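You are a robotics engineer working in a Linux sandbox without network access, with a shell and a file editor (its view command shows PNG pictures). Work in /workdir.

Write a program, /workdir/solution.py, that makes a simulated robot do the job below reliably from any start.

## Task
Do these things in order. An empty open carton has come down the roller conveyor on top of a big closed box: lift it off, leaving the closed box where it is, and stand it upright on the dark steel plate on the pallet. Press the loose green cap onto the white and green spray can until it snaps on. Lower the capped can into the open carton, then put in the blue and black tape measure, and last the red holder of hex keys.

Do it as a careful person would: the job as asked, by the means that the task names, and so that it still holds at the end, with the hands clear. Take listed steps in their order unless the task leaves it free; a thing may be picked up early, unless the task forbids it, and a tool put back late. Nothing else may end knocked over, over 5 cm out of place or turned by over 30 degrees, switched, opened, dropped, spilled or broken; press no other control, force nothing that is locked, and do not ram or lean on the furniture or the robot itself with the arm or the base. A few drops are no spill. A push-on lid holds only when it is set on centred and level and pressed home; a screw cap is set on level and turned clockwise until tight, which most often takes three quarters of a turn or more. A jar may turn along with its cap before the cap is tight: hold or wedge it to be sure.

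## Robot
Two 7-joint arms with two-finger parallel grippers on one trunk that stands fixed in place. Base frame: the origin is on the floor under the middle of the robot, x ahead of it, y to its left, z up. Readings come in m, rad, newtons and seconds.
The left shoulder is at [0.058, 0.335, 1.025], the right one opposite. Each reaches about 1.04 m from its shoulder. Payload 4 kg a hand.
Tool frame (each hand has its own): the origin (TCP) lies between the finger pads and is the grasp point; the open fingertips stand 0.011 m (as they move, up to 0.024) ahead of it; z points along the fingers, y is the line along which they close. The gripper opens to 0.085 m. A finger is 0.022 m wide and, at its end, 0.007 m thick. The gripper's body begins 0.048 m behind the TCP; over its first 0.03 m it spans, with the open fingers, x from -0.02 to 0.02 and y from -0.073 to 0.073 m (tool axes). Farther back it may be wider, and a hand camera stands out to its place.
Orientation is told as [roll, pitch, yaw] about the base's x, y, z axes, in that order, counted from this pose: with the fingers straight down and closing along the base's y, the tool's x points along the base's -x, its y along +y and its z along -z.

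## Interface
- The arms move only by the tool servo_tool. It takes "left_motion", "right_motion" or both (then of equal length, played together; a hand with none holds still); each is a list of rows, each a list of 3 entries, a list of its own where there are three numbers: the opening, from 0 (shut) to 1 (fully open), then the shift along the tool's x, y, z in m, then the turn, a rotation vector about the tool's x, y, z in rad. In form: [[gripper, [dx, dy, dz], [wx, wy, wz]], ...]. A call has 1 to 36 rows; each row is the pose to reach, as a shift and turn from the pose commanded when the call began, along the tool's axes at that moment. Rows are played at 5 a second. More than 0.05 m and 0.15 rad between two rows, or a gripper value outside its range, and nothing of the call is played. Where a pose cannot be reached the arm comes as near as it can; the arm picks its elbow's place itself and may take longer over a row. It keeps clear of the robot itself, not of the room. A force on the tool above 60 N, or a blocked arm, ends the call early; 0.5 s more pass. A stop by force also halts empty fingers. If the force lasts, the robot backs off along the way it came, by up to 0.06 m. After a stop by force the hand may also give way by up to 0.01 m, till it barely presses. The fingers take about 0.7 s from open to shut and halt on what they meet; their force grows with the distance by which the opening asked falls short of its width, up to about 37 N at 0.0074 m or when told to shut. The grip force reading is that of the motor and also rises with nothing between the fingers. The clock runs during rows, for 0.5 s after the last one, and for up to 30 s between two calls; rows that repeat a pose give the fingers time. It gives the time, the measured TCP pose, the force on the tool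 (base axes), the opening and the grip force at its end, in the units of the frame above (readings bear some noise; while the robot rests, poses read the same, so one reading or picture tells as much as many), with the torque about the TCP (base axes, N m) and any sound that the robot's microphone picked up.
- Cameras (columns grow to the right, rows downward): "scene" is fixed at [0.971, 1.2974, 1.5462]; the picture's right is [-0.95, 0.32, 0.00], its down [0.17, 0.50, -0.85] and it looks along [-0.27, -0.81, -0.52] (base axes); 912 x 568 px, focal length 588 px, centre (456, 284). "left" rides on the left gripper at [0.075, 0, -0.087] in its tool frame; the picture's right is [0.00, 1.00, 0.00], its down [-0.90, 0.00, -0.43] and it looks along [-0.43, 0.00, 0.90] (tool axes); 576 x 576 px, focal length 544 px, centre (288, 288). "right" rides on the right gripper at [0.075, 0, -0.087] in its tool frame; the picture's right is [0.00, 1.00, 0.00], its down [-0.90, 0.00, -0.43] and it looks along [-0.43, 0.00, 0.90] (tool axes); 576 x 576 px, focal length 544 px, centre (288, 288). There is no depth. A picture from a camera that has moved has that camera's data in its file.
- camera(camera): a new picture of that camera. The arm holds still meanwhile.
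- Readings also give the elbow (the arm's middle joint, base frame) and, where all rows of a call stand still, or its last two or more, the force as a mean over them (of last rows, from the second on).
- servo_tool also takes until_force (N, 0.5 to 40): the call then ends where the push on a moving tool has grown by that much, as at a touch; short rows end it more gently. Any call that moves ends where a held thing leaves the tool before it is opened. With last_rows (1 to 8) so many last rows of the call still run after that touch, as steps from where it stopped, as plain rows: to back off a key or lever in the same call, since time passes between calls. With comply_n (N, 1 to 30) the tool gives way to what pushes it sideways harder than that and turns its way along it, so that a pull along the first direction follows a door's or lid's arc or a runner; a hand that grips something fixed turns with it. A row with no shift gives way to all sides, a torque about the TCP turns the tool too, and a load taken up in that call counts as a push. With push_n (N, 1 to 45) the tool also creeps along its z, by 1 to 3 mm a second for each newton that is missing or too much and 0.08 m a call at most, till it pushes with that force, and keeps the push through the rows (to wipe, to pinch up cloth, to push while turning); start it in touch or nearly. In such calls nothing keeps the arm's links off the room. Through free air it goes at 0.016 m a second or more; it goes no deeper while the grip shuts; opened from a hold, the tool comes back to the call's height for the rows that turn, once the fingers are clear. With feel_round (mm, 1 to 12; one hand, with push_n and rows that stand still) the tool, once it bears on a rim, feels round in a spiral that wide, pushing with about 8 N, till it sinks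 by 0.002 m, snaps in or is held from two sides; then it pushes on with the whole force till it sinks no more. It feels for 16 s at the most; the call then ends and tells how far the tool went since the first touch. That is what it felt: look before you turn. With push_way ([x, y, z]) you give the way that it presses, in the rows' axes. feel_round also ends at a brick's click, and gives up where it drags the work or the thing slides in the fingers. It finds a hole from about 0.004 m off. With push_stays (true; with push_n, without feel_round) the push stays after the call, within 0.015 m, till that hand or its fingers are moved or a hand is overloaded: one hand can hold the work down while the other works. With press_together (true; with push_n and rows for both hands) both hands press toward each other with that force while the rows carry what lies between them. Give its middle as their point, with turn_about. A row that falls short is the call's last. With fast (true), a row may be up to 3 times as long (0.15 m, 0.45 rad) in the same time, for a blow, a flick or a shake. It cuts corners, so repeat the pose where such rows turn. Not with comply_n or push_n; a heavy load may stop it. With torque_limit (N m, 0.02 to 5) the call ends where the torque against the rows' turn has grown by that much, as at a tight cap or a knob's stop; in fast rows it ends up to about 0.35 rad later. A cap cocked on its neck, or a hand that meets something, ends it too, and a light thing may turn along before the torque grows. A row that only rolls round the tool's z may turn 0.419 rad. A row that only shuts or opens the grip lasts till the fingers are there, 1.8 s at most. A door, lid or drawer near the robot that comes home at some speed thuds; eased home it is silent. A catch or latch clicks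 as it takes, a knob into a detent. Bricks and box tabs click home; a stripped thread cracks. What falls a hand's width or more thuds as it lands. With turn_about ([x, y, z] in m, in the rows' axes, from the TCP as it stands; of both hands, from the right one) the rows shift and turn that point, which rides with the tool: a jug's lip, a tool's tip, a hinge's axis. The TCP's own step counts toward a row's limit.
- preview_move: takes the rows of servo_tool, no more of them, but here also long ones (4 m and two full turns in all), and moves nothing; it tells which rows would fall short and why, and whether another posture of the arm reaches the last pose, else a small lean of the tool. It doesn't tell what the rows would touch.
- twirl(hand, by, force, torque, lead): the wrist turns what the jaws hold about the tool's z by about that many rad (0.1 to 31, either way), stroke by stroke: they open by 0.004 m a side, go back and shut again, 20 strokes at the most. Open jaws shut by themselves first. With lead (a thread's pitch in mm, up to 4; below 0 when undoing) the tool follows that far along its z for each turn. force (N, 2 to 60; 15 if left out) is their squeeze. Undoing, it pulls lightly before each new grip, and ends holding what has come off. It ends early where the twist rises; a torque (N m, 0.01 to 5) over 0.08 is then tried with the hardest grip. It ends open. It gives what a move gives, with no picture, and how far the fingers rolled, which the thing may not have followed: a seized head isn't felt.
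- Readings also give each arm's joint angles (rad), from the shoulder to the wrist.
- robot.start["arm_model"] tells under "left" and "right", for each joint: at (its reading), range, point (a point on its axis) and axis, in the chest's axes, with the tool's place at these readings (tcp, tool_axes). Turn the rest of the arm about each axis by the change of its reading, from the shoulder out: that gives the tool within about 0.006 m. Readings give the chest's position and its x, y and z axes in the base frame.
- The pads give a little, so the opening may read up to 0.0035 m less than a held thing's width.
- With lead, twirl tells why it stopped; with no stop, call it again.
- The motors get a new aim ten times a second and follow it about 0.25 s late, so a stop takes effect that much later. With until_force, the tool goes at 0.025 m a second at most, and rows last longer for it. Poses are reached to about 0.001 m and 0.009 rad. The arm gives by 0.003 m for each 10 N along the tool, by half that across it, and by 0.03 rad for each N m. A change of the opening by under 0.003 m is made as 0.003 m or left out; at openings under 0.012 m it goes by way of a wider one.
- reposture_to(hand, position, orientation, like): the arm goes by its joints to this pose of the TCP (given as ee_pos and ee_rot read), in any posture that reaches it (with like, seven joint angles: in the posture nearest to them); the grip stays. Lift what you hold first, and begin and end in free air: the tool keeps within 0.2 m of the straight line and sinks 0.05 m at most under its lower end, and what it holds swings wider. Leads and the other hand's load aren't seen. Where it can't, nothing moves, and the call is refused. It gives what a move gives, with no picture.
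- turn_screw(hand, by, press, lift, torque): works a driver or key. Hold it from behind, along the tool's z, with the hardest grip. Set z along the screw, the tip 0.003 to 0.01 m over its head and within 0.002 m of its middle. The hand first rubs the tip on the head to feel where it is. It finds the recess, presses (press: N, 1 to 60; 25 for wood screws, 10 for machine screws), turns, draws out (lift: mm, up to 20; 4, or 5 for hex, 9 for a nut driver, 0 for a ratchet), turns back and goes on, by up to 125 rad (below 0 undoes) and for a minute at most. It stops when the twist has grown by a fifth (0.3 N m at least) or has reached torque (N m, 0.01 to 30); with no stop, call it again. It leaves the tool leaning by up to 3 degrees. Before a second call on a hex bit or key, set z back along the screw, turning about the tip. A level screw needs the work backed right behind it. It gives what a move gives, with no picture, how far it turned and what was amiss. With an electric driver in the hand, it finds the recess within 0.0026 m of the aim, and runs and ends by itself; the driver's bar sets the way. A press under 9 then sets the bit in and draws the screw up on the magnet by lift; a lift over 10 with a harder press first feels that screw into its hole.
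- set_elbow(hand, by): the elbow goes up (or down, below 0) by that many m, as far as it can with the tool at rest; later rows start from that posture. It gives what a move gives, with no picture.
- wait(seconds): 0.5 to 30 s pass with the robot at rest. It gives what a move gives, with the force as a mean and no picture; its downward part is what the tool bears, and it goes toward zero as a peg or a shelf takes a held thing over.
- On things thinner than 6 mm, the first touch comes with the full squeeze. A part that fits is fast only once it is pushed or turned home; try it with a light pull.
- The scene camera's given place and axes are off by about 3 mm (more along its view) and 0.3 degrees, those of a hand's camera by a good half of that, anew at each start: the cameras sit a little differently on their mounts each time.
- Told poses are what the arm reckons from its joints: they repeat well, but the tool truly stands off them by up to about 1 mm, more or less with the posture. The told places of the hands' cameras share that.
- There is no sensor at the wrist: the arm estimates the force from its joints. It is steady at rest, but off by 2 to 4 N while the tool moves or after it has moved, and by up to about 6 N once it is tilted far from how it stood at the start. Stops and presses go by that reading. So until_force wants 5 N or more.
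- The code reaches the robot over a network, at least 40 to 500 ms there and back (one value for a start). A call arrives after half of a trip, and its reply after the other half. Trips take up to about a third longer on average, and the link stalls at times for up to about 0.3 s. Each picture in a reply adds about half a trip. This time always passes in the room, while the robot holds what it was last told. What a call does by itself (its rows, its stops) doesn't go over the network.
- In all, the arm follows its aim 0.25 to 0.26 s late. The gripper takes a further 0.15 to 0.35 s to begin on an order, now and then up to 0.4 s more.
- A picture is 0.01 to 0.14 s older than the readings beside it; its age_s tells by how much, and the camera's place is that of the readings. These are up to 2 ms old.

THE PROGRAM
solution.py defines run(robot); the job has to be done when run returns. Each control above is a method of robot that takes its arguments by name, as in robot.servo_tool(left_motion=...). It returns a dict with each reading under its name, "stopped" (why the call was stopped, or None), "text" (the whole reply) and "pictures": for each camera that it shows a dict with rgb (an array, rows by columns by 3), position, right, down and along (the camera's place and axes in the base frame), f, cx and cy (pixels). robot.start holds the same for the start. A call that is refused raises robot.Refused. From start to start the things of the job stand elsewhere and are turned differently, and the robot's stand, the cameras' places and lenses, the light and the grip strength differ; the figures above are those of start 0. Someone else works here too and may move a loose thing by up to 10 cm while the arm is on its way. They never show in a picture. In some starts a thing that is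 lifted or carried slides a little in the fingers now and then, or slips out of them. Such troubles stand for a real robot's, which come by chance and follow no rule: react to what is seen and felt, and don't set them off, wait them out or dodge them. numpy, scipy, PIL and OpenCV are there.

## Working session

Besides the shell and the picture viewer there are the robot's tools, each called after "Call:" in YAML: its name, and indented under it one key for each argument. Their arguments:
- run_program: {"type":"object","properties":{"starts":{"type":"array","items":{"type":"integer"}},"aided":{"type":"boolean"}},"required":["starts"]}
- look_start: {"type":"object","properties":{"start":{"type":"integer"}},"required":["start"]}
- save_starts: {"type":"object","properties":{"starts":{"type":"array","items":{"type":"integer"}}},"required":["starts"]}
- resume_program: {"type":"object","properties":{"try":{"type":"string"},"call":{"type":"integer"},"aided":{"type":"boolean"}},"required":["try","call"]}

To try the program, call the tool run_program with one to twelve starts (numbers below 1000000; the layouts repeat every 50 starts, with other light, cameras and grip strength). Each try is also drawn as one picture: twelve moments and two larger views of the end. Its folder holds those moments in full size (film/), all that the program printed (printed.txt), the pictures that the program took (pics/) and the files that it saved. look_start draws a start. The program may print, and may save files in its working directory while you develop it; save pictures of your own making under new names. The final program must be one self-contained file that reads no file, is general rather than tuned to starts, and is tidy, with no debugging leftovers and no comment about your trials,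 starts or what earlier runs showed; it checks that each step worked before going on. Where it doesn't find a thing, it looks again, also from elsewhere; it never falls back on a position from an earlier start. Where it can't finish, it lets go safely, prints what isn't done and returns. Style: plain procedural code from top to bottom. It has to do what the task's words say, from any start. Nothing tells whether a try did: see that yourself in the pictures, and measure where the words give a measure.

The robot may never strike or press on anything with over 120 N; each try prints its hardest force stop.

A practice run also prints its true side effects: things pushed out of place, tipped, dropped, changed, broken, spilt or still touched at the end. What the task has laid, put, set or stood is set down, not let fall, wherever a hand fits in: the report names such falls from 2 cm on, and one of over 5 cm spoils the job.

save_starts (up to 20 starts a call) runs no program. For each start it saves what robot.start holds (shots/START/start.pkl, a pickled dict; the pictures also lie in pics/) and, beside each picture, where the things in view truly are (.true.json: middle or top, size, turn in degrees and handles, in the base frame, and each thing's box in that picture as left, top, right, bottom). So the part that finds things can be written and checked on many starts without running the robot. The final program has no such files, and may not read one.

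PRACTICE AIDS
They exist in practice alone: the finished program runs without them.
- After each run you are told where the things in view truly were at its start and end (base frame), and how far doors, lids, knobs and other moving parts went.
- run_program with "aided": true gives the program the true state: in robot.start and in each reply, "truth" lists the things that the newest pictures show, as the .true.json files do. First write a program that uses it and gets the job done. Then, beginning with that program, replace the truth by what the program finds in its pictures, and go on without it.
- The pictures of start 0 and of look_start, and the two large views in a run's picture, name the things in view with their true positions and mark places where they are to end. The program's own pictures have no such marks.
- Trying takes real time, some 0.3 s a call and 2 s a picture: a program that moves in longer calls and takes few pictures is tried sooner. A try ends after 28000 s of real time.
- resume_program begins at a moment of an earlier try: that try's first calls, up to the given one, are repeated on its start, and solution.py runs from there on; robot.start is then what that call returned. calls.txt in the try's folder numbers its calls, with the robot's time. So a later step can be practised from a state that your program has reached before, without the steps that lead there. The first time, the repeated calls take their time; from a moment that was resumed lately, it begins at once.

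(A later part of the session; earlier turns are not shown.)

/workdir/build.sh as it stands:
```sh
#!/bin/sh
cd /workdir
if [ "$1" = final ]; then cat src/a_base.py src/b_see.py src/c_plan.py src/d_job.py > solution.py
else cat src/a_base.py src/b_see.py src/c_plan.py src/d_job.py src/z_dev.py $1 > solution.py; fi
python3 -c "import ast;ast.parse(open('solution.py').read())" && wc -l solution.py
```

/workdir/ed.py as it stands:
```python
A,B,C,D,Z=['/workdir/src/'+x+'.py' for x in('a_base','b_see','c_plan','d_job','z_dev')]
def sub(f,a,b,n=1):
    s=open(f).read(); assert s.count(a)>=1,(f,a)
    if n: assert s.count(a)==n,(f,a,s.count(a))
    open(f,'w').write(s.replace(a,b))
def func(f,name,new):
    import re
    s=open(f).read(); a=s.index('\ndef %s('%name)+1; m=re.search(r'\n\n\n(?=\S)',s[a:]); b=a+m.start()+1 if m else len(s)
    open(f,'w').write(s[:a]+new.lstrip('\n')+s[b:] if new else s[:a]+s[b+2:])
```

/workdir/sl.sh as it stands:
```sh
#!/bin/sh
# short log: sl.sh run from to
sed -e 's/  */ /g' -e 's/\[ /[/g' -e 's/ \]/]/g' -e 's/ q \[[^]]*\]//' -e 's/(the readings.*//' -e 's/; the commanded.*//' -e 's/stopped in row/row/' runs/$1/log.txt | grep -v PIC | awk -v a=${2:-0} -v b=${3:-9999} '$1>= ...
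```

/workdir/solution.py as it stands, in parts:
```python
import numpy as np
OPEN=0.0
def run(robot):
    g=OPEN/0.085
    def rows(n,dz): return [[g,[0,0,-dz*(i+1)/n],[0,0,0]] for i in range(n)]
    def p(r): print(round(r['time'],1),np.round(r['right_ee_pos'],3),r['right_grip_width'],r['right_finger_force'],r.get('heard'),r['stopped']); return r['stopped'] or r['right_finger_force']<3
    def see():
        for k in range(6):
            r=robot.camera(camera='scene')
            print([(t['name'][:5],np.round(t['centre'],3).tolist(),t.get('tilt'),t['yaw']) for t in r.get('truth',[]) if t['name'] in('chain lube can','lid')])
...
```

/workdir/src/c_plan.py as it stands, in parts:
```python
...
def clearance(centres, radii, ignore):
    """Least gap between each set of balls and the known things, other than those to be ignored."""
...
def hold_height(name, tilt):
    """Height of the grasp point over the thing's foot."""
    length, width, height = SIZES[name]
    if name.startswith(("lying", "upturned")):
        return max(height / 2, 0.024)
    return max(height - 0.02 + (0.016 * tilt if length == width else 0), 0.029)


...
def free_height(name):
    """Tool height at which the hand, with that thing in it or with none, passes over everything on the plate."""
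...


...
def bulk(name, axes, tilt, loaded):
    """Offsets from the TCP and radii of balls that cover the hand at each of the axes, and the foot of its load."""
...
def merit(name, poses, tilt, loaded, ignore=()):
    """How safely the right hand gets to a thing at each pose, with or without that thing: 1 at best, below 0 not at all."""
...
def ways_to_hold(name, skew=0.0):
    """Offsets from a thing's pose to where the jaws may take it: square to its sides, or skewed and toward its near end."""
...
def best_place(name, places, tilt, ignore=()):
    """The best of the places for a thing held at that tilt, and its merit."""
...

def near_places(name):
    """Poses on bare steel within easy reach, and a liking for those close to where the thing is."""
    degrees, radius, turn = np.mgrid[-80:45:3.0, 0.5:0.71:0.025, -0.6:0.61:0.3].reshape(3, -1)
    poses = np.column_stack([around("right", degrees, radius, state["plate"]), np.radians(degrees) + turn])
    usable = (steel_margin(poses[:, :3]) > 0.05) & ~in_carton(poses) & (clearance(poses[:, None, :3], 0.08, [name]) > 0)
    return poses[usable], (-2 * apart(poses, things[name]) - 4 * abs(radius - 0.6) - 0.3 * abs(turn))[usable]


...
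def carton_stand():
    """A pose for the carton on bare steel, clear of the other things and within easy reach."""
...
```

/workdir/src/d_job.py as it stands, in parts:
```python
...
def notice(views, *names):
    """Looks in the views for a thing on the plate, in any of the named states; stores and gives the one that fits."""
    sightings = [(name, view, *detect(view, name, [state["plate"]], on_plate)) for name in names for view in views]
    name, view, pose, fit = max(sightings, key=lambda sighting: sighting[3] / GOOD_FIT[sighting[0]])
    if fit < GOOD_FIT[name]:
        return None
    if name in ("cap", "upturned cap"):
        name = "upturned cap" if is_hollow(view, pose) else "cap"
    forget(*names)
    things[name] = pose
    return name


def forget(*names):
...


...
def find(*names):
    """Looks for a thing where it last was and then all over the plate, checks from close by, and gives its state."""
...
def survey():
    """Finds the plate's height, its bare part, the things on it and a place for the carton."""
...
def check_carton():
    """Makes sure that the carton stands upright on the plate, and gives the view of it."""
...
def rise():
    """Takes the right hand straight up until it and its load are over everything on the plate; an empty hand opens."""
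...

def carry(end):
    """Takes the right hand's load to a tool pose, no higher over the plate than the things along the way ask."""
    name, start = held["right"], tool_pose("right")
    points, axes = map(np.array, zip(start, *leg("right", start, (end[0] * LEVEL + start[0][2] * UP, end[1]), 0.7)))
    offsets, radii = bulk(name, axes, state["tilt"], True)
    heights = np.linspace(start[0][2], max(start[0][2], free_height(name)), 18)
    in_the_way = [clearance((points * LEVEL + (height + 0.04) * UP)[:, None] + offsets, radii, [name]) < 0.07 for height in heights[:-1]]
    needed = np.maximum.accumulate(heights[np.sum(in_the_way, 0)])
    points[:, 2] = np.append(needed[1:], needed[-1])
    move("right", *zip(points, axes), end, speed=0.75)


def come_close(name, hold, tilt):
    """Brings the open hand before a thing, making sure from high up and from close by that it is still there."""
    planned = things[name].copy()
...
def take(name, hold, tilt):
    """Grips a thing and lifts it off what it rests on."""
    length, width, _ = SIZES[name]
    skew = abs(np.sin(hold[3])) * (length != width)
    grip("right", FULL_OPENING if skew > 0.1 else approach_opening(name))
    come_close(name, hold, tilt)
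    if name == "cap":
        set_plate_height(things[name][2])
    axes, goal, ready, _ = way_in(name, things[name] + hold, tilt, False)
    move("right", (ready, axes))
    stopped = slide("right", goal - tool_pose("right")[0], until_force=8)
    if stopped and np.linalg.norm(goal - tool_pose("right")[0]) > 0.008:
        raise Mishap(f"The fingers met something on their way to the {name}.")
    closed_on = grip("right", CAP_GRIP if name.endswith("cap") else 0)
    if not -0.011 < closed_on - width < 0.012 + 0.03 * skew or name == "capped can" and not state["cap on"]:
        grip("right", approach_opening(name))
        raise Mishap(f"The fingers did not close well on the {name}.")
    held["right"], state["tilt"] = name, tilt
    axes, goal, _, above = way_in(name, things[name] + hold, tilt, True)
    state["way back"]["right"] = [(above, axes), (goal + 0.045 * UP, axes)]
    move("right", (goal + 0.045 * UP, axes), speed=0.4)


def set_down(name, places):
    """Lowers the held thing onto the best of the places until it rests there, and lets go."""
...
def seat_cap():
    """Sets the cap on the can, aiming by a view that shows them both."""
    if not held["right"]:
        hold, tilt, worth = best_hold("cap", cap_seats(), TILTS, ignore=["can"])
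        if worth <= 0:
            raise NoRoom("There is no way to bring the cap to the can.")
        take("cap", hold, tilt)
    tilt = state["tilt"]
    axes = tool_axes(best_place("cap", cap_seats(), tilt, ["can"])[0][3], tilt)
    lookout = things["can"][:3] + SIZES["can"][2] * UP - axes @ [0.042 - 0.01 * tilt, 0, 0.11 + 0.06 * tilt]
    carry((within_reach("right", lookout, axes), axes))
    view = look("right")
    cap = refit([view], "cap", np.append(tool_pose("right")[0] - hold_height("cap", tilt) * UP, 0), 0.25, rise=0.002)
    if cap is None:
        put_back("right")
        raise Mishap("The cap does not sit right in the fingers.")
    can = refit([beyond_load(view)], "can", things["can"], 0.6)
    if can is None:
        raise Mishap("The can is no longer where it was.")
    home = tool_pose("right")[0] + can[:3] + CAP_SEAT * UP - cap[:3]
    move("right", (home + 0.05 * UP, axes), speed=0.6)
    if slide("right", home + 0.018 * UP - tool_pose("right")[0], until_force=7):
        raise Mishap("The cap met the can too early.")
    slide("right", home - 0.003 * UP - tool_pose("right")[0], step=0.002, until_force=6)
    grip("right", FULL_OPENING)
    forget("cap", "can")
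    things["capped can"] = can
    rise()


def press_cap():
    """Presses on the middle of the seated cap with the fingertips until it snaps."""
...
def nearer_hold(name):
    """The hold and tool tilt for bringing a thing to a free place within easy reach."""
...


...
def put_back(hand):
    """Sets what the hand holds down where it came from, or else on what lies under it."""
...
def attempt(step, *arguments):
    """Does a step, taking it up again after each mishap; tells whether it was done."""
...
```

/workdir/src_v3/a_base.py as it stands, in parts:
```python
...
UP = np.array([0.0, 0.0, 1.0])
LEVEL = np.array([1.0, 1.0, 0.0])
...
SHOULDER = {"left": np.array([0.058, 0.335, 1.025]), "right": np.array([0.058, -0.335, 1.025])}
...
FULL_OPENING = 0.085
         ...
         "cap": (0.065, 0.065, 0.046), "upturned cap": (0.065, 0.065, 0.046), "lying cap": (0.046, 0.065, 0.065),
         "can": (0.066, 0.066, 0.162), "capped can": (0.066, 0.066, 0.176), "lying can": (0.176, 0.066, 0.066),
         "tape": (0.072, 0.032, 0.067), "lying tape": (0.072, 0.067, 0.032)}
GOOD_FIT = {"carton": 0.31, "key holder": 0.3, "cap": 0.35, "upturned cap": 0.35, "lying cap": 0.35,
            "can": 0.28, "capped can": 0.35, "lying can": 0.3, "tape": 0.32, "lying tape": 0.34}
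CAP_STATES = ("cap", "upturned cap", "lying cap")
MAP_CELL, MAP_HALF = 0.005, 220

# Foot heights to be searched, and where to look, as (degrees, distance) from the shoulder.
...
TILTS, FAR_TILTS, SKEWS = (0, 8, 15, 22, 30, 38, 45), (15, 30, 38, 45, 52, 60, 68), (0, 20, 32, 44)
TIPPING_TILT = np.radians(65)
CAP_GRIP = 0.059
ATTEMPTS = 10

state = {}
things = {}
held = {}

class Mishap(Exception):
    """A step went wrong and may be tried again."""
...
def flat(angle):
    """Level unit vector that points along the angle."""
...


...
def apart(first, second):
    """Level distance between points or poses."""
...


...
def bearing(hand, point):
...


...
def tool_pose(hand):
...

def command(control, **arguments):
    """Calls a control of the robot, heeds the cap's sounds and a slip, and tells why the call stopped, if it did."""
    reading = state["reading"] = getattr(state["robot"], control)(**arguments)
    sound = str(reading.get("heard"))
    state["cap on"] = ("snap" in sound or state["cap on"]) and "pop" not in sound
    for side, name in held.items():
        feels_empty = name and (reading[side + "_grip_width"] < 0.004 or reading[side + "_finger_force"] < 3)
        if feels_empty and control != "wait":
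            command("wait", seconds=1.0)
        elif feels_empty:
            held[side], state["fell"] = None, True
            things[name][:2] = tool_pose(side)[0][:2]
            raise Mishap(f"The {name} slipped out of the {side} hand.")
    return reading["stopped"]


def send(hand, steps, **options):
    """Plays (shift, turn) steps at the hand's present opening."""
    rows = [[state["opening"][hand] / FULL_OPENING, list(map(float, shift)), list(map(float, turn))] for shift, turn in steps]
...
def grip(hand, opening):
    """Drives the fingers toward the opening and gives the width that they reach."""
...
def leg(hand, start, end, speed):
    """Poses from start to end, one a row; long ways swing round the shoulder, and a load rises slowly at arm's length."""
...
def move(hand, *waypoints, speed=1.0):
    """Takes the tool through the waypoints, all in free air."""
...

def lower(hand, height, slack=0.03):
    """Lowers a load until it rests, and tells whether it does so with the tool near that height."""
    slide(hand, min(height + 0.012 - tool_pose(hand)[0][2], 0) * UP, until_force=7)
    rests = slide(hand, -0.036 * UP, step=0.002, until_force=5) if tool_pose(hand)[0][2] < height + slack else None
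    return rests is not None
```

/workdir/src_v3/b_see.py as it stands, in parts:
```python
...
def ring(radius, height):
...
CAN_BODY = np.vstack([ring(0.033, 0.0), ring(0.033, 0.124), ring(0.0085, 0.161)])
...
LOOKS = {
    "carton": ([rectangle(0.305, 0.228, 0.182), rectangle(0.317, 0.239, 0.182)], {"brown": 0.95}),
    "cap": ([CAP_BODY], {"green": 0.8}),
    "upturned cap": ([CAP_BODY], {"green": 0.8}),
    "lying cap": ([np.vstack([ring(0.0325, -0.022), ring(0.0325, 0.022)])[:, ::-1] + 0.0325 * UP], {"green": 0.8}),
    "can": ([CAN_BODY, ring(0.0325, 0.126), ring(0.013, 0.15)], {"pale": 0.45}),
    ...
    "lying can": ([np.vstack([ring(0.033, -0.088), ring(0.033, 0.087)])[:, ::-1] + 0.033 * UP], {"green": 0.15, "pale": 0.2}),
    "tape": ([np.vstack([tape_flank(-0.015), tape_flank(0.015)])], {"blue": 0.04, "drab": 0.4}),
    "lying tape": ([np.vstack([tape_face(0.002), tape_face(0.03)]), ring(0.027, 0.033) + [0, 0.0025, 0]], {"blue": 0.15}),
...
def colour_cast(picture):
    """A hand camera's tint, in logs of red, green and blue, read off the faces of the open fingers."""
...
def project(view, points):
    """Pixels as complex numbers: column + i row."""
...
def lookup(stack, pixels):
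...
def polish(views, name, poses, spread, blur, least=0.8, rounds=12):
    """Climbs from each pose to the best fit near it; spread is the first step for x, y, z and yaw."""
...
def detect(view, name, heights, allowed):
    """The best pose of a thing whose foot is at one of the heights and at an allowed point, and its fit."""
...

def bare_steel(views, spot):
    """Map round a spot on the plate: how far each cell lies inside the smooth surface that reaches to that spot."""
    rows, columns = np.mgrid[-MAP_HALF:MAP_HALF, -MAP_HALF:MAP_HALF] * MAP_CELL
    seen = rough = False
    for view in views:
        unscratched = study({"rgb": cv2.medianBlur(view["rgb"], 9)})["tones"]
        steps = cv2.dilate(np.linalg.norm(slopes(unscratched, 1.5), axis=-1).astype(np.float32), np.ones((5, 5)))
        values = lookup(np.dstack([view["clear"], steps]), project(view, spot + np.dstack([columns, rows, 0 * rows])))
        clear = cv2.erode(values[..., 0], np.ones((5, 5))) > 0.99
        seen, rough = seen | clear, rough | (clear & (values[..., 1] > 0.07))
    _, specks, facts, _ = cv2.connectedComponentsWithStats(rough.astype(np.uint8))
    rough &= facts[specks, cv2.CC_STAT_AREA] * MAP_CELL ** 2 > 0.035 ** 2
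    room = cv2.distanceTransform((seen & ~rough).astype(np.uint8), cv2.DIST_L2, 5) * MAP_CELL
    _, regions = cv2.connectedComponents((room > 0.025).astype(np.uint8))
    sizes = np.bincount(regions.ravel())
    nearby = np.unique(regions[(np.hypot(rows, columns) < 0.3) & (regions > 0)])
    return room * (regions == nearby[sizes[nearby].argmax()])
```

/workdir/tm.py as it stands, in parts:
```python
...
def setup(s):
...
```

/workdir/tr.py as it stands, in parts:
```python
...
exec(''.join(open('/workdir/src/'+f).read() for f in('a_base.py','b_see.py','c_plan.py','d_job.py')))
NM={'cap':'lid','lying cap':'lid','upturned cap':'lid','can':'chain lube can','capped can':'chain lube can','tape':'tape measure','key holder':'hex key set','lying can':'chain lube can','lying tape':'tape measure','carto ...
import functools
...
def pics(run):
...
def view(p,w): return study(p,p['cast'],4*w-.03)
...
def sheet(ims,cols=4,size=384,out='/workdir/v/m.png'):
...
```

Call:
resume_program:
  try: "runs/028_start39"
  call: 110
  aided: true

```text
start 39: the program ran to its end; ended at 254 s after 9 calls; force stops 0; side effects: lube on the floor; lube/cap on the floor; lube was dropped, not set down; picture: runs/030_start39/film.png
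truly, at the start (base frame, m): open cardboard box middle [0.922, 0.478, 0.93], turned -135.0 degrees; steel plate top [0.629, -0.912, 0.728], turned -135.0 degrees; chain lube can middle [0.687, -0.327, 0.809], turned -57.0 degrees; tape measure middle [0.658, -0.546, 0.761], turned 168.0 degrees; hex key set middle [0.459, -0.518, 0.742], turned 170.0 degrees; cardboard box middle [0.926, 0.477, 0.695], turned -135.0 degrees
truly, at the end (base frame, m): open cardboard box middle [0.288, -0.834, 0.818], turned 89.0 degrees; steel plate top [0.629, -0.912, 0.728], turned -135.0 degrees; chain lube can middle [0.459, -1.032, 0.033], turned -3.0 degrees; tape measure middle [0.658, -0.546, 0.761], turned 168.0 degrees; hex key set middle [0.459, -0.518, 0.742], turned 170.0 degrees; cardboard box middle [0.926, 0.477, 0.695], turned -135.0 degrees
247.6 [ 0.682 -0.336  0.883] 0.0648 19.2 None None
249.0 [ 0.681 -0.336  0.928] 0.0648 19.7 None None
250.8 [ 0.682 -0.336  1.023] 0.0 15.5 thud, thud, thud, thud stopped in row 4 (right hand): the held thing left the tool; the commanded pose is now the measured one
[('chain', [0.962, -1.033, 0.033], 90, -180.0)]
[('chain', [0.851, -1.049, 0.033], 90, -3.0)]
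[('chain', [0.751, -1.045, 0.033], 90, 177.0)]
[('chain', [0.659, -1.041, 0.033], 90, -3.0)]
[('chain', [0.572, -1.037, 0.033], 90, 177.0)]
[('chain', [0.499, -1.034, 0.033], 90, 177.0)]
```

```bash
cd /workdir && sed 's/^OPEN=.*/OPEN=0.056/' x2.py > solution.py
```

```text
(no output)
```

Call:
resume_program:
  try: "runs/028_start39"
  call: 110
  aided: true

```text
start 39: the program ran to its end; ended at 252 s after 3 calls; force stops 0; side effects: lube/cap is still touched; picture: runs/031_start39/film.png
truly, at the start (base frame, m): open cardboard box middle [0.922, 0.478, 0.93], turned -135.0 degrees; steel plate top [0.629, -0.912, 0.728], turned -135.0 degrees; chain lube can middle [0.687, -0.327, 0.809], turned -57.0 degrees; tape measure middle [0.658, -0.546, 0.761], turned 168.0 degrees; hex key set middle [0.459, -0.518, 0.742], turned 170.0 degrees; cardboard box middle [0.926, 0.477, 0.695], turned -135.0 degrees
truly, at the end (base frame, m): open cardboard box middle [0.288, -0.834, 0.818], turned 89.0 degrees; steel plate top [0.629, -0.912, 0.728], turned -135.0 degrees; chain lube can middle [0.678, -0.348, 0.809], turned -55.0 degrees; tape measure middle [0.658, -0.546, 0.761], turned 168.0 degrees; hex key set middle [0.459, -0.518, 0.742], turned 170.0 degrees; cardboard box middle [0.926, 0.477, 0.695], turned -135.0 degrees; lid middle [0.682, -0.337, 1.081], turned -147.0 degrees
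247.8 [ 0.682 -0.336  0.883] 0.0648 15.9 None None
249.4 [ 0.681 -0.335  0.928] 0.0663 18.6 pop None
251.5 [ 0.682 -0.336  1.097] 0.0663 18.8 None None
held
```

```bash
cd /workdir && cat > e4.py <<'E'
from ed import *
sub(A,'''"lying can": (0.176, 0.066, 0.066),
''','''"lying can": (0.176, 0.066, 0.066),
         "fallen can": (0.162, 0.066, 0.066), "righted can": (0.066, 0.066, 0.162),
''')
sub(A,'''"lying can": 0.3, "tape"''','''"lying can": 0.3, "fallen can": 0.3, "tape"''')
sub(A,'''CAP_STATES = ("cap", "upturned cap", "lying cap")
''','''CAP_STATES = ("cap", "upturned cap", "lying cap")
CAN_STATES = ("can", "capped can", "fallen can")
''')
sub(A,'''TIPPING_TILT = np.radians(65)
CAP_GRIP = 0.059
''','''CAP_SQUEEZE, SQUEEZE = 0.006, 0.013
''')
sub(A,'''ATTEMPTS = 10
''','''ATTEMPTS = 10

# A quarter turn in the hand: what the thing becomes, and the tool's tilt as it takes it and as it sets it down.
TUMBLES = {"upturned cap": ("lying cap", 65, -25), "lying cap": ("cap", 65, -25), "fallen can": ("righted can", -10, 80)}
''')
sub(A,'''            raise Mishap(f"The {name} slipped out of the {side} hand.")
''','''            raise Mishap(f"The {name} slipped out of the {side} hand.")
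        elif name in ("capped can", "lying can") and "pop" in sound:
            held[side] = "cap" if name == "capped can" else "fallen can"
            things[held[side]] = things.pop(name)
            raise Mishap("The cap came off the can.")
''')
sub(A,'''def lower(hand, height, slack=0.03):
    """Lowers a load until it rests, and tells whether it does so with the tool near that height."""''','''def lower(hand, height, slack=0.048):
    """Lowers a load until it rests; tells whether the tool is then at that height, or higher by what it may have slid."""''')
sub(B,'''    "tape": ([''','''    "fallen can": ([CAN_BODY[:, ::-1] + [-0.081, 0, 0.033]], {"pale": 0.45}),
    "tape": ([''')
sub(C,'''    if name.startswith(("lying", "upturned")):''','''    if name.startswith(("lying", "upturned", "fallen", "righted")):''')
sub(C,'''def near_places(name):
    """Poses on bare steel within easy reach, and a liking for those close to where the thing is."""
    degrees, radius, turn = np.mgrid[-80:45:3.0, 0.5:0.71:0.025, -0.6:0.61:0.3].reshape(3, -1)''','''def near_places(name, widest_turn=0.6):
    """Poses on bare steel within easy reach, and a liking for those close to where the thing is."""
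    degrees, radius, turn = np.mgrid[-80:45:3.0, 0.5:0.71:0.025, -widest_turn:widest_turn:5j].reshape(3, -1)''')
sub(D,'''    closed_on = grip("right", CAP_GRIP if name.endswith("cap") else 0)
    if not -0.011 < closed_on - width < 0.012 + 0.03 * skew or name == "capped can" and not state["cap on"]:''','''    excess = grip("right", width - (CAP_SQUEEZE if name.endswith("cap") else SQUEEZE)) - width
    if is_empty("right") or excess > 0.012 + 0.03 * skew or name == "capped can" and not state["cap on"]:''')
sub(A,'''def command(control''','''def is_empty(hand):
    return state["reading"][hand + "_grip_width"] < 0.004 or state["reading"][hand + "_finger_force"] < 3


def command(control''')
sub(A,'''        feels_empty = name and (reading[side + "_grip_width"] < 0.004 or reading[side + "_finger_force"] < 3)
        if feels_empty and control != "wait":
            command("wait", seconds=1.0)
        elif feels_empty:''','''        if name and is_empty(side) and control != "wait":
            command("wait", seconds=1.0)
        elif name and is_empty(side):''')
func(D,'tip_cap','''
def tumble(name):
    """Gives a fallen cap or can a quarter turn by changing the hand's tilt, or first lays it where that can be done."""
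    turned, *tilts = TUMBLES[name]
    first_tilt, last_tilt = np.radians(tilts)
    one_way = name == "fallen can"
    holds = ways_to_hold(name)[:1 if one_way else None]
    merits = merit(name, things[name] + holds, first_tilt, False)
    if merits.max() > 0.1:
        hold = holds[merits.argmax()]
        take(name, hold, first_tilt)
        things[turned] = things.pop(name)
        name = held["right"] = turned
        state["tilt"] = last_tilt
    else:
        hold, tilt = nearer_hold(name)
        take(name, hold, tilt)
    poses, liking = near_places(name, 1.6 if name == "fallen can" else 0.6)
    if name in TUMBLES:
        liking += 10 * np.minimum(merit(name, poses - one_way * hold * [0, 0, 0, 1], first_tilt, False), 0.5)
    set_down(name, (poses, liking))


def stand_up(*names):
    """Finds the cap or the can in any of its states and turns it until it stands upright."""
    for _ in range(6):
        name = find(*names)
        if name not in TUMBLES:
            return
        tumble(name)
    raise Mishap(f"The {names[0]} does not stand upright.")
''')
sub(D,'''    things[name] = pose
    move("right", (ready, axes), (above, axes), speed=0.6)''','''    forget(name)
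    things[name.replace("righted ", "")] = pose
    move("right", (ready, axes), (above, axes), speed=0.6)''')
sub(D,'''        put_back("right")
        raise Mishap("The cap does not sit''','''        set_down("cap", near_places("cap"))
        raise Mishap("The cap does not sit''')
func(D,'cap_can','''
def restore_can_and_cap():
    """After a mishap, finds the can and its cap anew and stands up whichever has fallen."""
    forget("lying can")
    if held["right"] and (held["right"] != "cap" or state["tilt"] < 0):
        set_down(held["right"], near_places(held["right"]))
    can = find(*CAN_STATES)
    if can == "fallen can" and held["right"]:
        set_down("cap", near_places("cap"))
    if can == "capped can":
        forget(*CAP_STATES)
    elif not held["right"]:
        stand_up(*CAP_STATES)
    if can == "fallen can":
        stand_up(*CAN_STATES)


def cap_can():
    """Sets the cap on the can and presses it home, unless it is on already."""
    if state["cap on"]:
        return
    rise()
    if state["retries"]:
        restore_can_and_cap()
    if "can" in things:
        seat_cap()
    press_cap()
''')
func(D,'carry','''
def carry(end):
    """Takes the right hand's load to a tool pose, no higher over the plate than the things along the way ask."""
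    name, start = held["right"], tool_pose("right")
    points, axes = map(np.array, zip(start, *leg("right", start, (end[0] * LEVEL + start[0][2] * UP, end[1]), 0.8)))
    offsets, radii = bulk(name, axes, state["tilt"], True)
    berth = np.minimum(0.025 + 0.3 * apart(points, start[0]), 0.06)
    heights = np.linspace(start[0][2], max(start[0][2], free_height(name)), 18)
    in_the_way = [clearance(points[:, None] * LEVEL + (height + berth - 0.025)[:, None, None] * UP + offsets, radii, [name]) < berth
                  for height in heights[:-1]]
    needed = np.maximum.accumulate(heights[np.sum(in_the_way, 0)])
    points[:, 2] = np.append(needed[1:], needed[-1])
    move("right", *zip(points, axes), end, speed=0.85)
''')
sub(Z,"'lying can':'chain lube can',","'lying can':'chain lube can','fallen can':'chain lube can',")
E
python3 e4.py; sed -i "s/'lying can':'chain lube can',/'lying can':'chain lube can','fallen can':'chain lube can',/" tr.py; ./build.sh; cat > t16.py <<'E'
from tr import *
import multiprocessing as mp
cv2.setNumThreads(1)
def job(x):
    r,(n,h,p,T,w)=x; v=view(p,w); o='%s %d'%(r,n); t=T.get('chain lube can')
    for k in('fallen can','can'):
        pose,fit=detect(v,k,[.728],lambda f:apart(f,SHOULDER['right'])<1.1)
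        o+=' | %s %.2f'%(k,fit)+('' if pose is None or t is None else ' err %.0f yaw %.0f'%(1000*apart(pose,np.array(t['centre'])),np.degrees(pose[3])))
    return o+(' tilt %s'%t.get('tilt') if t else '')
L=[('32',x) for x in pics('028_start32') if 100<x[0]<124]+[(r[-2:],x) for r in('029_start20','029_start33','029_start2') for x in pics(r) if x[1]=='right' and x[0]<12]
with mp.Pool() as P: print('\n'.join(P.map(job,L)))
E
python3 t16.py
```

```text
1246 solution.py
32 101 | fallen can 0.44 err 4 yaw 308 | can 0.12 err 15 yaw 0 tilt 90
32 103 | fallen can 0.28 err 790 yaw 179 | can 0.12 err 486 yaw 0 tilt 90
32 105 | fallen can 0.30 err 449 yaw 268 | can 0.13 err 474 yaw 0 tilt 90
32 107 | fallen can 0.42 err 645 yaw 89 | can 0.12 err 667 yaw 0 tilt 90
32 109 | fallen can 0.52 err 3 yaw 308 | can 0.11 err 42 yaw 0 tilt 90
32 111 | fallen can 0.47 err 4 yaw 308 | can 0.11 err 46 yaw 0 tilt 90
32 113 | fallen can 0.30 err 579 yaw -2 | can 0.11 err 515 yaw 0 tilt 90
32 115 | fallen can 0.28 err 632 yaw 89 | can 0.14 err 701 yaw 0 tilt 90
32 117 | fallen can 0.26 err 574 yaw -1 | can 0.08 err 71 yaw 0 tilt 90
32 119 | fallen can 0.27 err 2 yaw 307 | can 0.08 err 52 yaw 0 tilt 90
32 121 | fallen can 0.31 err 584 yaw -1 | can 0.10 err 575 yaw 0 tilt 90
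32 123 | fallen can 0.43 err 4 yaw 308 | can 0.12 err 17 yaw 0 tilt 90
20 4 | fallen can 0.33 err 304 yaw 42 | can 0.14 err 401 yaw 0 tilt 0
20 6 | fallen can 0.30 err 308 yaw 135 | can 0.52 err 3 yaw 0 tilt 0
20 8 | fallen can 0.22 err 52 yaw 80 | can 0.39 err 4 yaw 0 tilt 0
20 10 | fallen can 0.27 err 760 yaw 313 | can 0.04 err 444 yaw 0 tilt 0
33 4 | fallen can 0.23 err 298 yaw 87 | can 0.35 err 1 yaw 0 tilt 0
33 6 | fallen can 0.28 err 378 yaw 87 | can 0.10 err 46 yaw 0 tilt 0
33 8 | fallen can 0.26 err 491 yaw 88 | can 0.12 err 586 yaw 0 tilt 0
33 10 | fallen can 0.30 err 689 yaw 153 | can 0.16 err 761 yaw 0 tilt 0
t2 4 | fallen can 0.32 err 328 yaw 41 | can 0.13 err 443 yaw 0 tilt 0
t2 6 | fallen can 0.31 err 595 yaw 46 | can 0.23 err 3 yaw 0 tilt 0
t2 8 | fallen can 0.19 err 49 yaw 270 | can 0.43 err 3 yaw 0 tilt 0
t2 10 | fallen can 0.26 err 463 yaw 223 | can 0.03 err 687 yaw 0 tilt 0
```

```bash
cd /workdir && cat > t17.py <<'E'
from tr import *
ims=[]
for n,h,p,T,w in pics('028_start32'):
    if n in (101,109,111,123):
        t=T['chain lube can']; px=project(p,np.array(t['centre'])); d=np.linalg.norm(p['position']-t['centre']); s=int(.11*p['f']/d)
        v=view(p,w); pose=np.array([*t['centre'][:2],.728,np.radians(308)])
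        im=p['rgb'][:,:,::-1].copy()
        for x in np.arange(-.08,.081,.02):
            q=project(p,pose[:3]+x*flat(pose[3])+.066*UP); cv2.circle(im,(int(q.real),int(q.imag)),1,(0,0,255),-1)
        im=cv2.copyMakeBorder(im,300,300,300,300,0)
        ims.append(im[int(px.imag)+300-s:int(px.imag)+300+s,int(px.real)+300-s:int(px.real)+300+s].copy())
sheet(ims,4,380)
E
python3 t17.py
```

```text
(no output)
```

View /workdir/v/m.png

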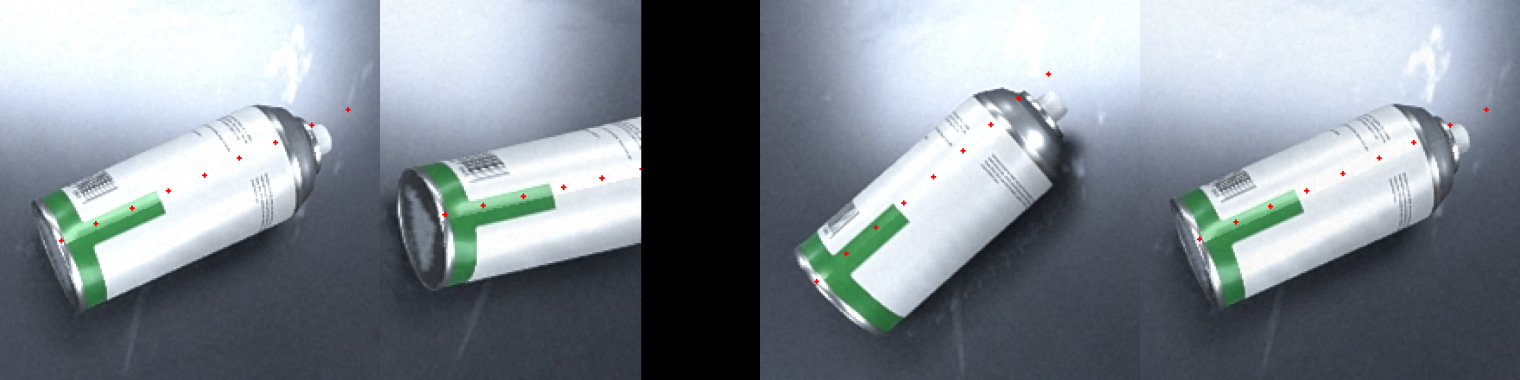

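```bash
cd /workdir && cat > t16.py <<'E'
from tr import *
import multiprocessing as mp
cv2.setNumThreads(1)
def lay(P): return P[:, ::-1] + [-0.081, 0, 0.033]
def cyl(a,b): return lay(np.vstack([ring(.033,a),ring(.033,b)]))
V={'2':([lay(CAN_BODY),cyl(.015,.123)],{'pale':.45}),'band':([lay(CAN_BODY),cyl(.002,.015)],{'pale':.45}),'3':([lay(CAN_BODY),cyl(.015,.123),cyl(.002,.015)],{'pale':.45}),'g':([lay(CAN_BODY),cyl(.015,.123)],{'pale':.45,'green':.02})}
def job(x):
    r,(n,h,p,T,w)=x; v=view(p,w); o='%s %d'%(r,n); t=T.get('chain lube can')
    for k in V:
        LOOKS['fallen can']=V[k]
        pose,fit=detect(v,'fallen can',[.728],lambda f:apart(f,SHOULDER['right'])<1.1)
        o+=' | %s %.2f'%(k,fit)+('' if pose is None or t is None else ' %4.0f %4.0f'%(1000*apart(pose,np.array(t['centre'])),np.degrees(pose[3])))
    return o
L=[('32',x) for x in pics('028_start32') if 100<x[0]<124]+[(r[-2:],x) for r in('029_start20','029_start33') for x in pics(r) if x[1]=='right' and x[0]<12]
with mp.Pool() as P: print('\n'.join(P.map(job,L)))
E
python3 t16.py
```

```text
32 101 | 2 0.40    4  308 | band 0.34    3  308 | 3 0.35    3  308 | g 0.40    4  308
32 103 | 2 0.28  433   90 | band 0.27  505   88 | 3 0.27  506   88 | g 0.24  587   89
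32 105 | 2 0.28  458  268 | band 0.18  441  178 | 3 0.23  335  274 | g 0.21  398   87
32 107 | 2 0.38  645   90 | band 0.24  714   88 | 3 0.29  672  270 | g 0.21  668  279
32 109 | 2 0.50   41  128 | band 0.47    3  308 | 3 0.47    3  308 | g 0.50   41  128
32 111 | 2 0.46    2  308 | band 0.33    3  307 | 3 0.37   35  128 | g 0.46    2  308
32 113 | 2 0.28  580   -2 | band 0.24  597  267 | 3 0.24  597  267 | g 0.25  570   87
32 115 | 2 0.27  621  269 | band 0.24  655  189 | 3 0.26  588   89 | g 0.22  735   88
32 117 | 2 0.25  575   -0 | band 0.19  327  300 | 3 0.20  565  180 | g 0.23   39  127
32 119 | 2 0.25   17  307 | band 0.19   30   40 | 3 0.17   17  127 | g 0.00
32 121 | 2 0.28  586  178 | band 0.21  474   89 | 3 0.22  585   -2 | g 0.19  634  359
32 123 | 2 0.39    4  308 | band 0.34    3  308 | 3 0.35    3  308 | g 0.38    3  308
20 4 | 2 0.28  331   42 | band 0.29  346  225 | 3 0.26  346  225 | g 0.14  685  142
20 6 | 2 0.30  313  135 | band 0.29  490  315 | 3 0.26  490  315 | g 0.20    8  219
20 8 | 2 0.21   37   81 | band 0.22   55   83 | 3 0.20   52  100 | g 0.20   15  261
20 10 | 2 0.26  759  313 | band 0.19  505  223 | 3 0.20  505  223 | g 0.00
33 4 | 2 0.13   22  194 | band 0.18   50  300 | 3 0.12   42   83 | g 0.13   35  165
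33 6 | 2 0.26  490   87 | band 0.22   43  162 | 3 0.21  688  178 | g 0.16   20  252
33 8 | 2 0.24  499   88 | band 0.19  525   87 | 3 0.21  492   87 | g 0.21  681    4
33 10 | 2 0.24  752  268 | band 0.28  699  188 | 3 0.23  764  268 | g 0.24  689  153
```

```bash
cd /workdir && python3 - <<'E'
s=open('t16.py').read()
a=s.index("V={"); b=s.index("\ndef job")
s=s[:a]+"V={'g2':([lay(CAN_BODY)],{'pale':.45,'green':.02}),'g3':([lay(CAN_BODY)],{'pale':.45,'green':.035}),'dome':([lay(CAN_BODY),lay(np.vstack([ring(.033,.124),ring(.0085,.161)]))],{'pale':.45,'green':.025})}"+s[b:]
s=s.replace("    return o\n","""        if pose is not None and fit>.3:
            seeds=np.array([[*(pose[:3]-d*flat(pose[3])),pose[3]+np.pi] for d in (0,.02,.04)]); o+=' flip %.2f'%polish([v],'fallen can',seeds,[.005,.005,0,.03],.001)[1].max()
    return o
""")
open('t16.py','w').write(s)
E
python3 t16.py
```

```text
32 101 | g2 0.44    4  308 flip 0.36 | g3 0.44    4  308 flip 0.37 | dome 0.32    4  308 flip 0.27
32 103 | g2 0.25  590  269 | g3 0.23  586  268 | dome 0.20  559   53
32 105 | g2 0.20  409   87 | g3 0.00 | dome 0.00
32 107 | g2 0.27  652   88 | g3 0.23  730  185 | dome 0.29  691  232
32 109 | g2 0.52    3  308 flip 0.42 | g3 0.52    3  308 flip 0.42 | dome 0.35   40  128 flip 0.24
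32 111 | g2 0.47    4  308 flip 0.42 | g3 0.47    4  308 flip 0.42 | dome 0.33    3  308 flip 0.27
32 113 | g2 0.24  570   87 | g3 0.19  549  267 | dome 0.17  571   65
32 115 | g2 0.23  737  268 | g3 0.20  655  185 | dome 0.26  683   64
32 117 | g2 0.19   39  127 | g3 0.19   39  127 | dome 0.24   39  128
32 119 | g2 0.00 | g3 0.00 | dome 0.00
32 121 | g2 0.19  641  179 | g3 0.19  637  178 | dome 0.14  643  100
32 123 | g2 0.43    4  308 flip 0.37 | g3 0.43    4  308 flip 0.37 | dome 0.31    4  307 flip 0.28
20 4 | g2 0.15  729  335 | g3 0.20  658   45 | dome 0.29  736   -6
20 6 | g2 0.20   30   50 | g3 0.22  283  224 | dome 0.20   13  219
20 8 | g2 0.19    5   82 | g3 0.18    4   90 | dome 0.17   17  104
20 10 | g2 0.00 | g3 0.00 | dome 0.00
33 4 | g2 0.14  316   86 | g3 0.14  316   86 | dome 0.18  315   67
33 6 | g2 0.14   30  290 | g3 0.16   34  253 | dome 0.22   30  288
33 8 | g2 0.22  655  358 | g3 0.22  655   -2 | dome 0.14  612  186
33 10 | g2 0.30  689  153 | g3 0.30  689  153 | dome 0.26  700  234
```

```bash
cd /workdir && cat > e5.py <<'E'
from ed import *
sub(B,'{"pale": 0.45}),\n    "tape"','{"pale": 0.45, "green": 0.035}),\n    "tape"')
sub(A,'"fallen can": 0.3,','"fallen can": 0.33,')
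sub(B,'''def bare_steel(''','''def has_green_foot(view, pose):
    """Whether a fallen can shows its green band at the end that the pose takes for its foot."""
    ridge = pose[:3] + np.outer(np.arange(-0.085, -0.06, 0.002), flat(pose[3])) + 0.06 * UP
    return lookup(view["colours"]["green"].astype(np.float32), project(view, ridge[None])).max() > 0.5


def bare_steel(''')
sub(D,'''    if fit < GOOD_FIT[name]:
        return None
    if name in ("cap"''','''    if fit < GOOD_FIT[name] or name == "fallen can" and not has_green_foot(view, pose):
        return None
    if name in ("cap"''')
E
python3 e5.py; cat > t18.py <<'E'
from tr import *
for n,h,p,T,w in pics('028_start32'):
    if n in (101,109,111,123):
        v=view(p,w); pose,fit=detect(v,'fallen can',[.728],lambda f:apart(f,SHOULDER['right'])<1.1)
        print(n,fit,has_green_foot(v,pose),[has_green_foot(v,np.array([*(pose[:3]-d*flat(pose[3])),pose[3]+np.pi])) for d in(0,.02,.04)])
from tm import setup
import tm
for s in (0,4,18,32,34):
    tm.setup(s); th=tm.things; th['carton']=tm.carton_stand(); p=th.pop('can'); o=''
    for yaw in range(0,360,45):
        th['fallen can']=p*[1,1,1,0]+[0,0,0,np.radians(yaw)+tm.bearing('right',p[:3])]
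        m=tm.merit('fallen can',th['fallen can'][None],np.radians(-10),False)[0]; o+=' %d:%.1f'%(yaw,m)
    th['righted can']=th.pop('fallen can'); q,w=tm.best_place('righted can',tm.near_places('righted can'),np.radians(80))
    print(s,o,'| place r %.2f w %.2f'%(tm.apart(q,SHOULDER['right']),w))
E
python3 t18.py
```

```text
101 0.44216997071943975 True [np.False_, np.False_, np.False_]
109 0.5174566468513638 True [np.False_, np.False_, np.False_]
111 0.46570209194353396 True [np.False_, np.False_, np.False_]
123 0.43012061647429356 True [np.False_, np.False_, np.False_]
0  0:1.0 45:1.0 90:1.0 135:0.0 180:-1.3 225:0.0 270:1.0 315:1.0 | place r 0.60 w 0.99
4  0:1.0 45:1.0 90:1.0 135:-0.0 180:-1.3 225:-0.0 270:1.0 315:1.0 | place r 0.68 w 1.00
18  0:1.0 45:1.0 90:0.5 135:-0.0 180:-1.3 225:-0.0 270:-1.0 315:0.1 | place r 0.60 w 0.99
32  0:1.0 45:1.0 90:1.0 135:-0.1 180:-1.3 225:-0.1 270:1.0 315:1.0 | place r 0.60 w 0.99
34  0:-4.2 45:-3.8 90:-2.6 135:-1.7 180:-1.3 225:-1.7 270:-2.6 315:-3.8 | place r 0.60 w 0.99
```

```bash
cd /workdir && cat > z_res.py <<'E'


# ---- resume harness: carton stands already; begin with the recovery of can and cap
_CARTON=[.69,-.527,.728,1.56]
def _resumed(robot):
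    global notice, carton_stand
    held.update(left=None,right=None)
    state.update({"robot":robot,"reading":robot.start,"cap on":False,"way back":{},"blocked":[],"least gap":.002,"retries":0,"opening":{'left':.06,'right':FULL_OPENING},"cast":{'left':np.zeros(3),'right':np.zeros(3)}})
    state['cast']['right']=colour_cast(robot.camera(camera='right')['pictures']['right'])
    n,c=notice,carton_stand
    notice=lambda v,*k: True if k==('can',) else n(v,*k)
    carton_stand=lambda:None
    survey(); notice,carton_stand=n,c
    things['carton']=np.array(_CARTON); check_carton()
    first=[1]
    def recap():
        if first: first.pop(); raise Mishap('resumed')
        cap_can()
    print(attempt(recap) and attempt(pack,"capped can","lying can"))
_run=_resumed
E
./build.sh z_res.py
```

```text
1272 solution.py
```

Call:
resume_program:
  try: "runs/028_start32"
  call: 99
  aided: true

```text
start 32: the program ran to its end; ended at 276 s after 29 calls; force stops 0; side effects: none; picture: runs/032_start32/film.png
truly, at the start (base frame, m): open cardboard box middle [0.314, 0.89, 0.93], turned -90.0 degrees; steel plate top [1.09, -0.3, 0.728], turned -90.0 degrees; chain lube can middle [0.636, -0.194, 0.809], turned -93.0 degrees; tape measure middle [0.919, 0.093, 0.761], turned -149.0 degrees; hex key set middle [0.808, 0.136, 0.742], turned 69.0 degrees; cardboard box middle [0.317, 0.892, 0.695], turned -90.0 degrees
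truly, at the end (base frame, m): open cardboard box middle [0.699, -0.606, 0.818], turned 88.0 degrees; steel plate top [1.09, -0.3, 0.728], turned -90.0 degrees; chain lube can middle [0.799, -0.253, 0.761], turned 38.0 degrees; tape measure middle [0.919, 0.093, 0.761], turned -149.0 degrees; hex key set middle [0.808, 0.136, 0.742], turned 69.0 degrees; cardboard box middle [0.317, 0.892, 0.695], turned -90.0 degrees
Traceback (most recent call last):
  File "solution.py", line 1250, in run
    try: _run(_Robot(robot))
         ~~~~^^^^^^^^^^^^^^^
  File "solution.py", line 1265, in _resumed
    survey(); notice,carton_stand=n,c
    ~~~~~~^^
  File "solution.py", line 780, in survey
    find(name)
    ~~~~^^^^^^
  File "solution.py", line 763, in find
    raise Mishap(f"The {names[0]} is nowhere to be seen.")
<run_path>.Mishap: The key holder is nowhere to be seen.
```

```bash
cd /workdir && ./sl.sh 032_start32 0 250 130 | grep detect | head -20
```

```text
 230.2 detect cap 0.62 [0.617 -0.325 0.683 0.] 
```

```bash
cd /workdir && sed -i 's/^_CARTON=.*/_CARTON=[.69,-.6,.728,1.56]; PLATE_HEIGHTS=np.array([.728])/' z_res.py && ./build.sh z_res.py
```

```text
1272 solution.py
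```

Call:
resume_program:
  try: "runs/028_start32"
  call: 99
  aided: true

```text
start 32: the program ran to its end; ended at 522 s after 142 calls; force stops 0; side effects: none; picture: runs/033_start32/film.png
truly, at the start (base frame, m): open cardboard box middle [0.314, 0.89, 0.93], turned -90.0 degrees; steel plate top [1.09, -0.3, 0.728], turned -90.0 degrees; chain lube can middle [0.636, -0.194, 0.809], turned -93.0 degrees; tape measure middle [0.919, 0.093, 0.761], turned -149.0 degrees; hex key set middle [0.808, 0.136, 0.742], turned 69.0 degrees; cardboard box middle [0.317, 0.892, 0.695], turned -90.0 degrees
truly, at the end (base frame, m): open cardboard box middle [0.699, -0.606, 0.818], turned 88.0 degrees; steel plate top [1.09, -0.3, 0.728], turned -90.0 degrees; chain lube can middle [0.641, -0.534, 0.815], turned 106.0 degrees; tape measure middle [0.919, 0.093, 0.761], turned -149.0 degrees; hex key set middle [0.808, 0.136, 0.742], turned 69.0 degrees; cardboard box middle [0.317, 0.892, 0.695], turned -90.0 degrees; lid middle [0.641, -0.534, 0.887], turned -19.0 degrees
resumed
True
```

```bash
cd /workdir && ./sl.sh 033_start32 250 470 110 | grep -E "servo|hold|MISH" | awk '$5>2 || /hold/ || /MISH/' | cut -c1-100 | tail -48 | head -30
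```

```text
 280.5 #26 servo r 7 [0.562 -0.299 0.978] w0.0848/0 F [1. -2. -1.] 
 283.0 #28 servo r 5 [0.564 -0.298 0.784] w0.0848/0 F [0. -1. -1.] 
 288.8 #31 servo r 16 [0.624 -0.333 0.752] w0.0848/0 F [-2. -1. 0.] 
 292.3 #33 servo r 3 [0.624 -0.333 0.797] w0.0616/8 F [0. -0. -2.] 
 296.6 #34 servo r 17 [0.594 -0.211 0.806] w0.0616/8 F [1. 0. 1.] 
 298.9 #35 servo r 7 [0.594 -0.211 0.771] w0.0616/8 F [-1. 1. 2.] 
 301.3 #36 servo r 18 [0.594 -0.211 0.76] w0.0616/8 F [-1. 0. 2.] row 8 (right hand): the force on t
 305.3 #38 servo r 9 [0.594 -0.211 0.976] w0.0760/0 F [-2. 1. 2.] 
 318.6 #44 servo r 8 [0.528 -0.186 0.978] w0.0852/0 F [-0. -1. -0.] 
 322.1 #46 servo r 5 [0.528 -0.186 0.792] w0.0852/0 F [-0. -2. -2.] 
 327.5 #49 servo r 15 [0.593 -0.212 0.761] w0.0852/0 F [0. 0. 0.] 
 330.9 #51 servo r 3 [0.593 -0.212 0.806] w0.0616/8 F [0. -2. -2.] 
 335.8 #52 servo r 18 [0.57 -0.217 0.802] w0.0616/8 F [-1. 2. 2.] 
 338.1 #53 servo r 7 [0.57 -0.217 0.769] w0.0616/8 F [1. 2. 3.] 
 341.0 #54 servo r 18 [0.57 -0.217 0.753] w0.0616/8 F [-0. 3. 2.] row 10 (right hand): the force on 
 345.0 #56 servo r 9 [0.57 -0.216 0.972] w0.0764/0 F [-1. 1. -1.] 
 363.2 hold fallen can [-0. 0. -0. 0.] tilt 30 worth 0.97
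 367.7 #66 servo r 8 [0.774 -0.222 0.978] w0.0852/0 F [0. 2. 1.] 
 370.1 #68 servo r 4 [0.775 -0.222 0.826] w0.0852/0 F [1. -0. 0.] 
 375.7 #71 servo r 15 [0.801 -0.257 0.761] w0.0852/0 F [1. -0. 1.] 
 379.5 #73 servo r 3 [0.8 -0.256 0.807] w0.0656/24 F [2. -1. -4.] 
 384.1 #74 servo r 15 [0.615 -0.112 0.805] w0.0656/25 F [-1. -1. -1.] 
 386.4 #75 servo r 7 [0.614 -0.112 0.773] w0.0656/25 F [-0. -1. -0.] 
 388.9 #76 servo r 18 [0.615 -0.112 0.762] w0.0656/25 F [-1. -2. 0.] row 9 (right hand): the force o
 393.2 #78 servo r 9 [0.613 -0.11 0.975] w0.0800/0 F [-0. -2. -0.] 
 406.1 #84 servo r 5 [0.623 -0.112 0.978] w0.0848/0 F [0. 2. 3.] 
 408.3 #86 servo r 4 [0.627 -0.111 0.834] w0.0848/0 F [1. 2. 2.] 
 414.0 #89 servo r 16 [0.611 -0.117 0.76] w0.0848/0 F [0. 1. 3.] 
 416.9 #91 servo r 3 [0.611 -0.117 0.805] w0.0652/25 F [0. 0. -1.] 
 421.3 #92 servo r 17 [0.613 -0.11 0.854] w0.0648/25 F [-1. -4. -3.] 
```

View /workdir/runs/033_start32/film.png

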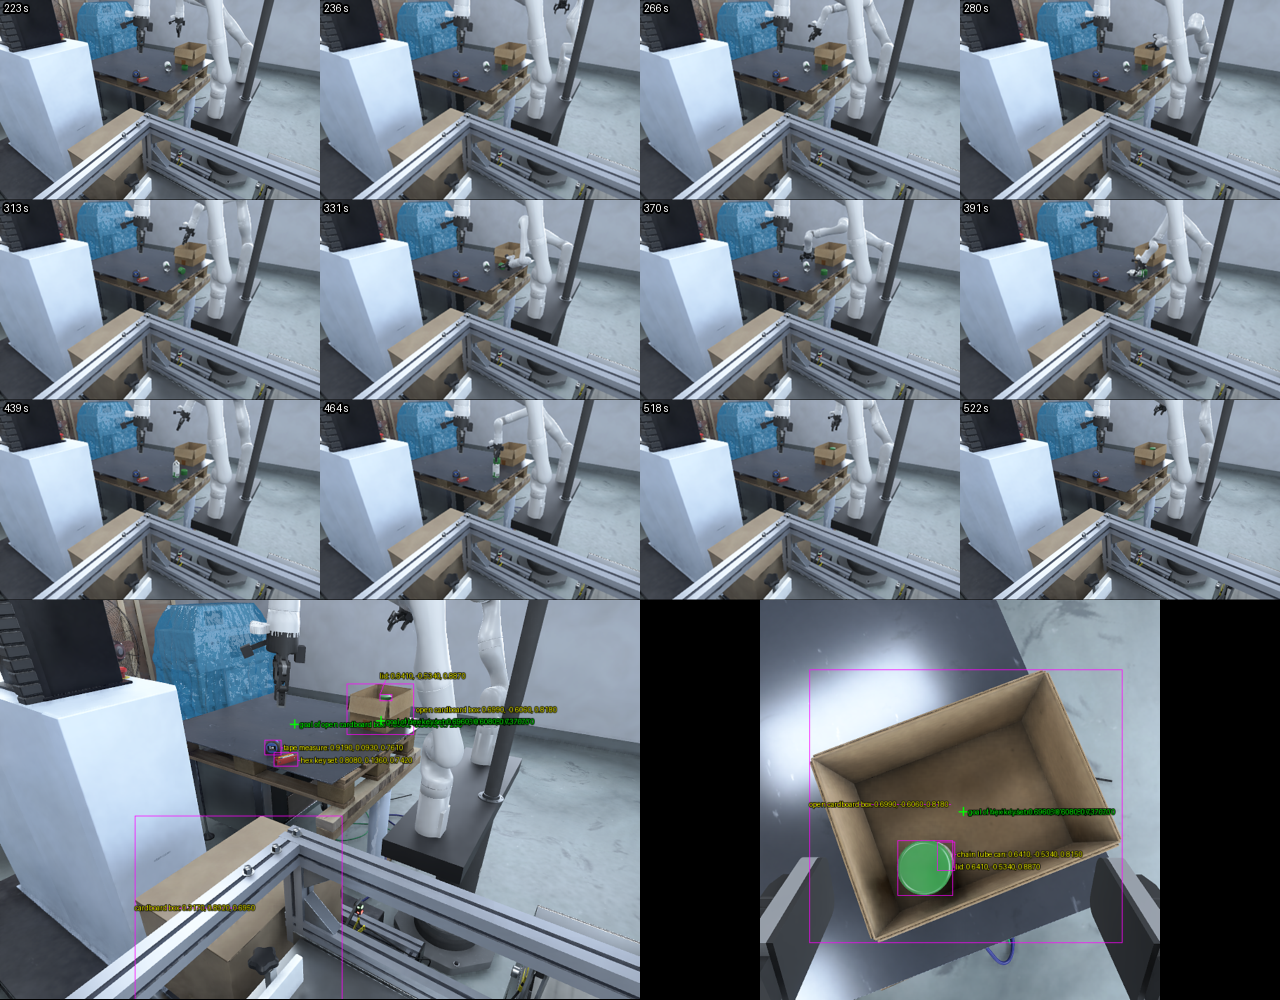

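```bash
cd /workdir && ./build.sh
```

```text
1252 solution.py
```

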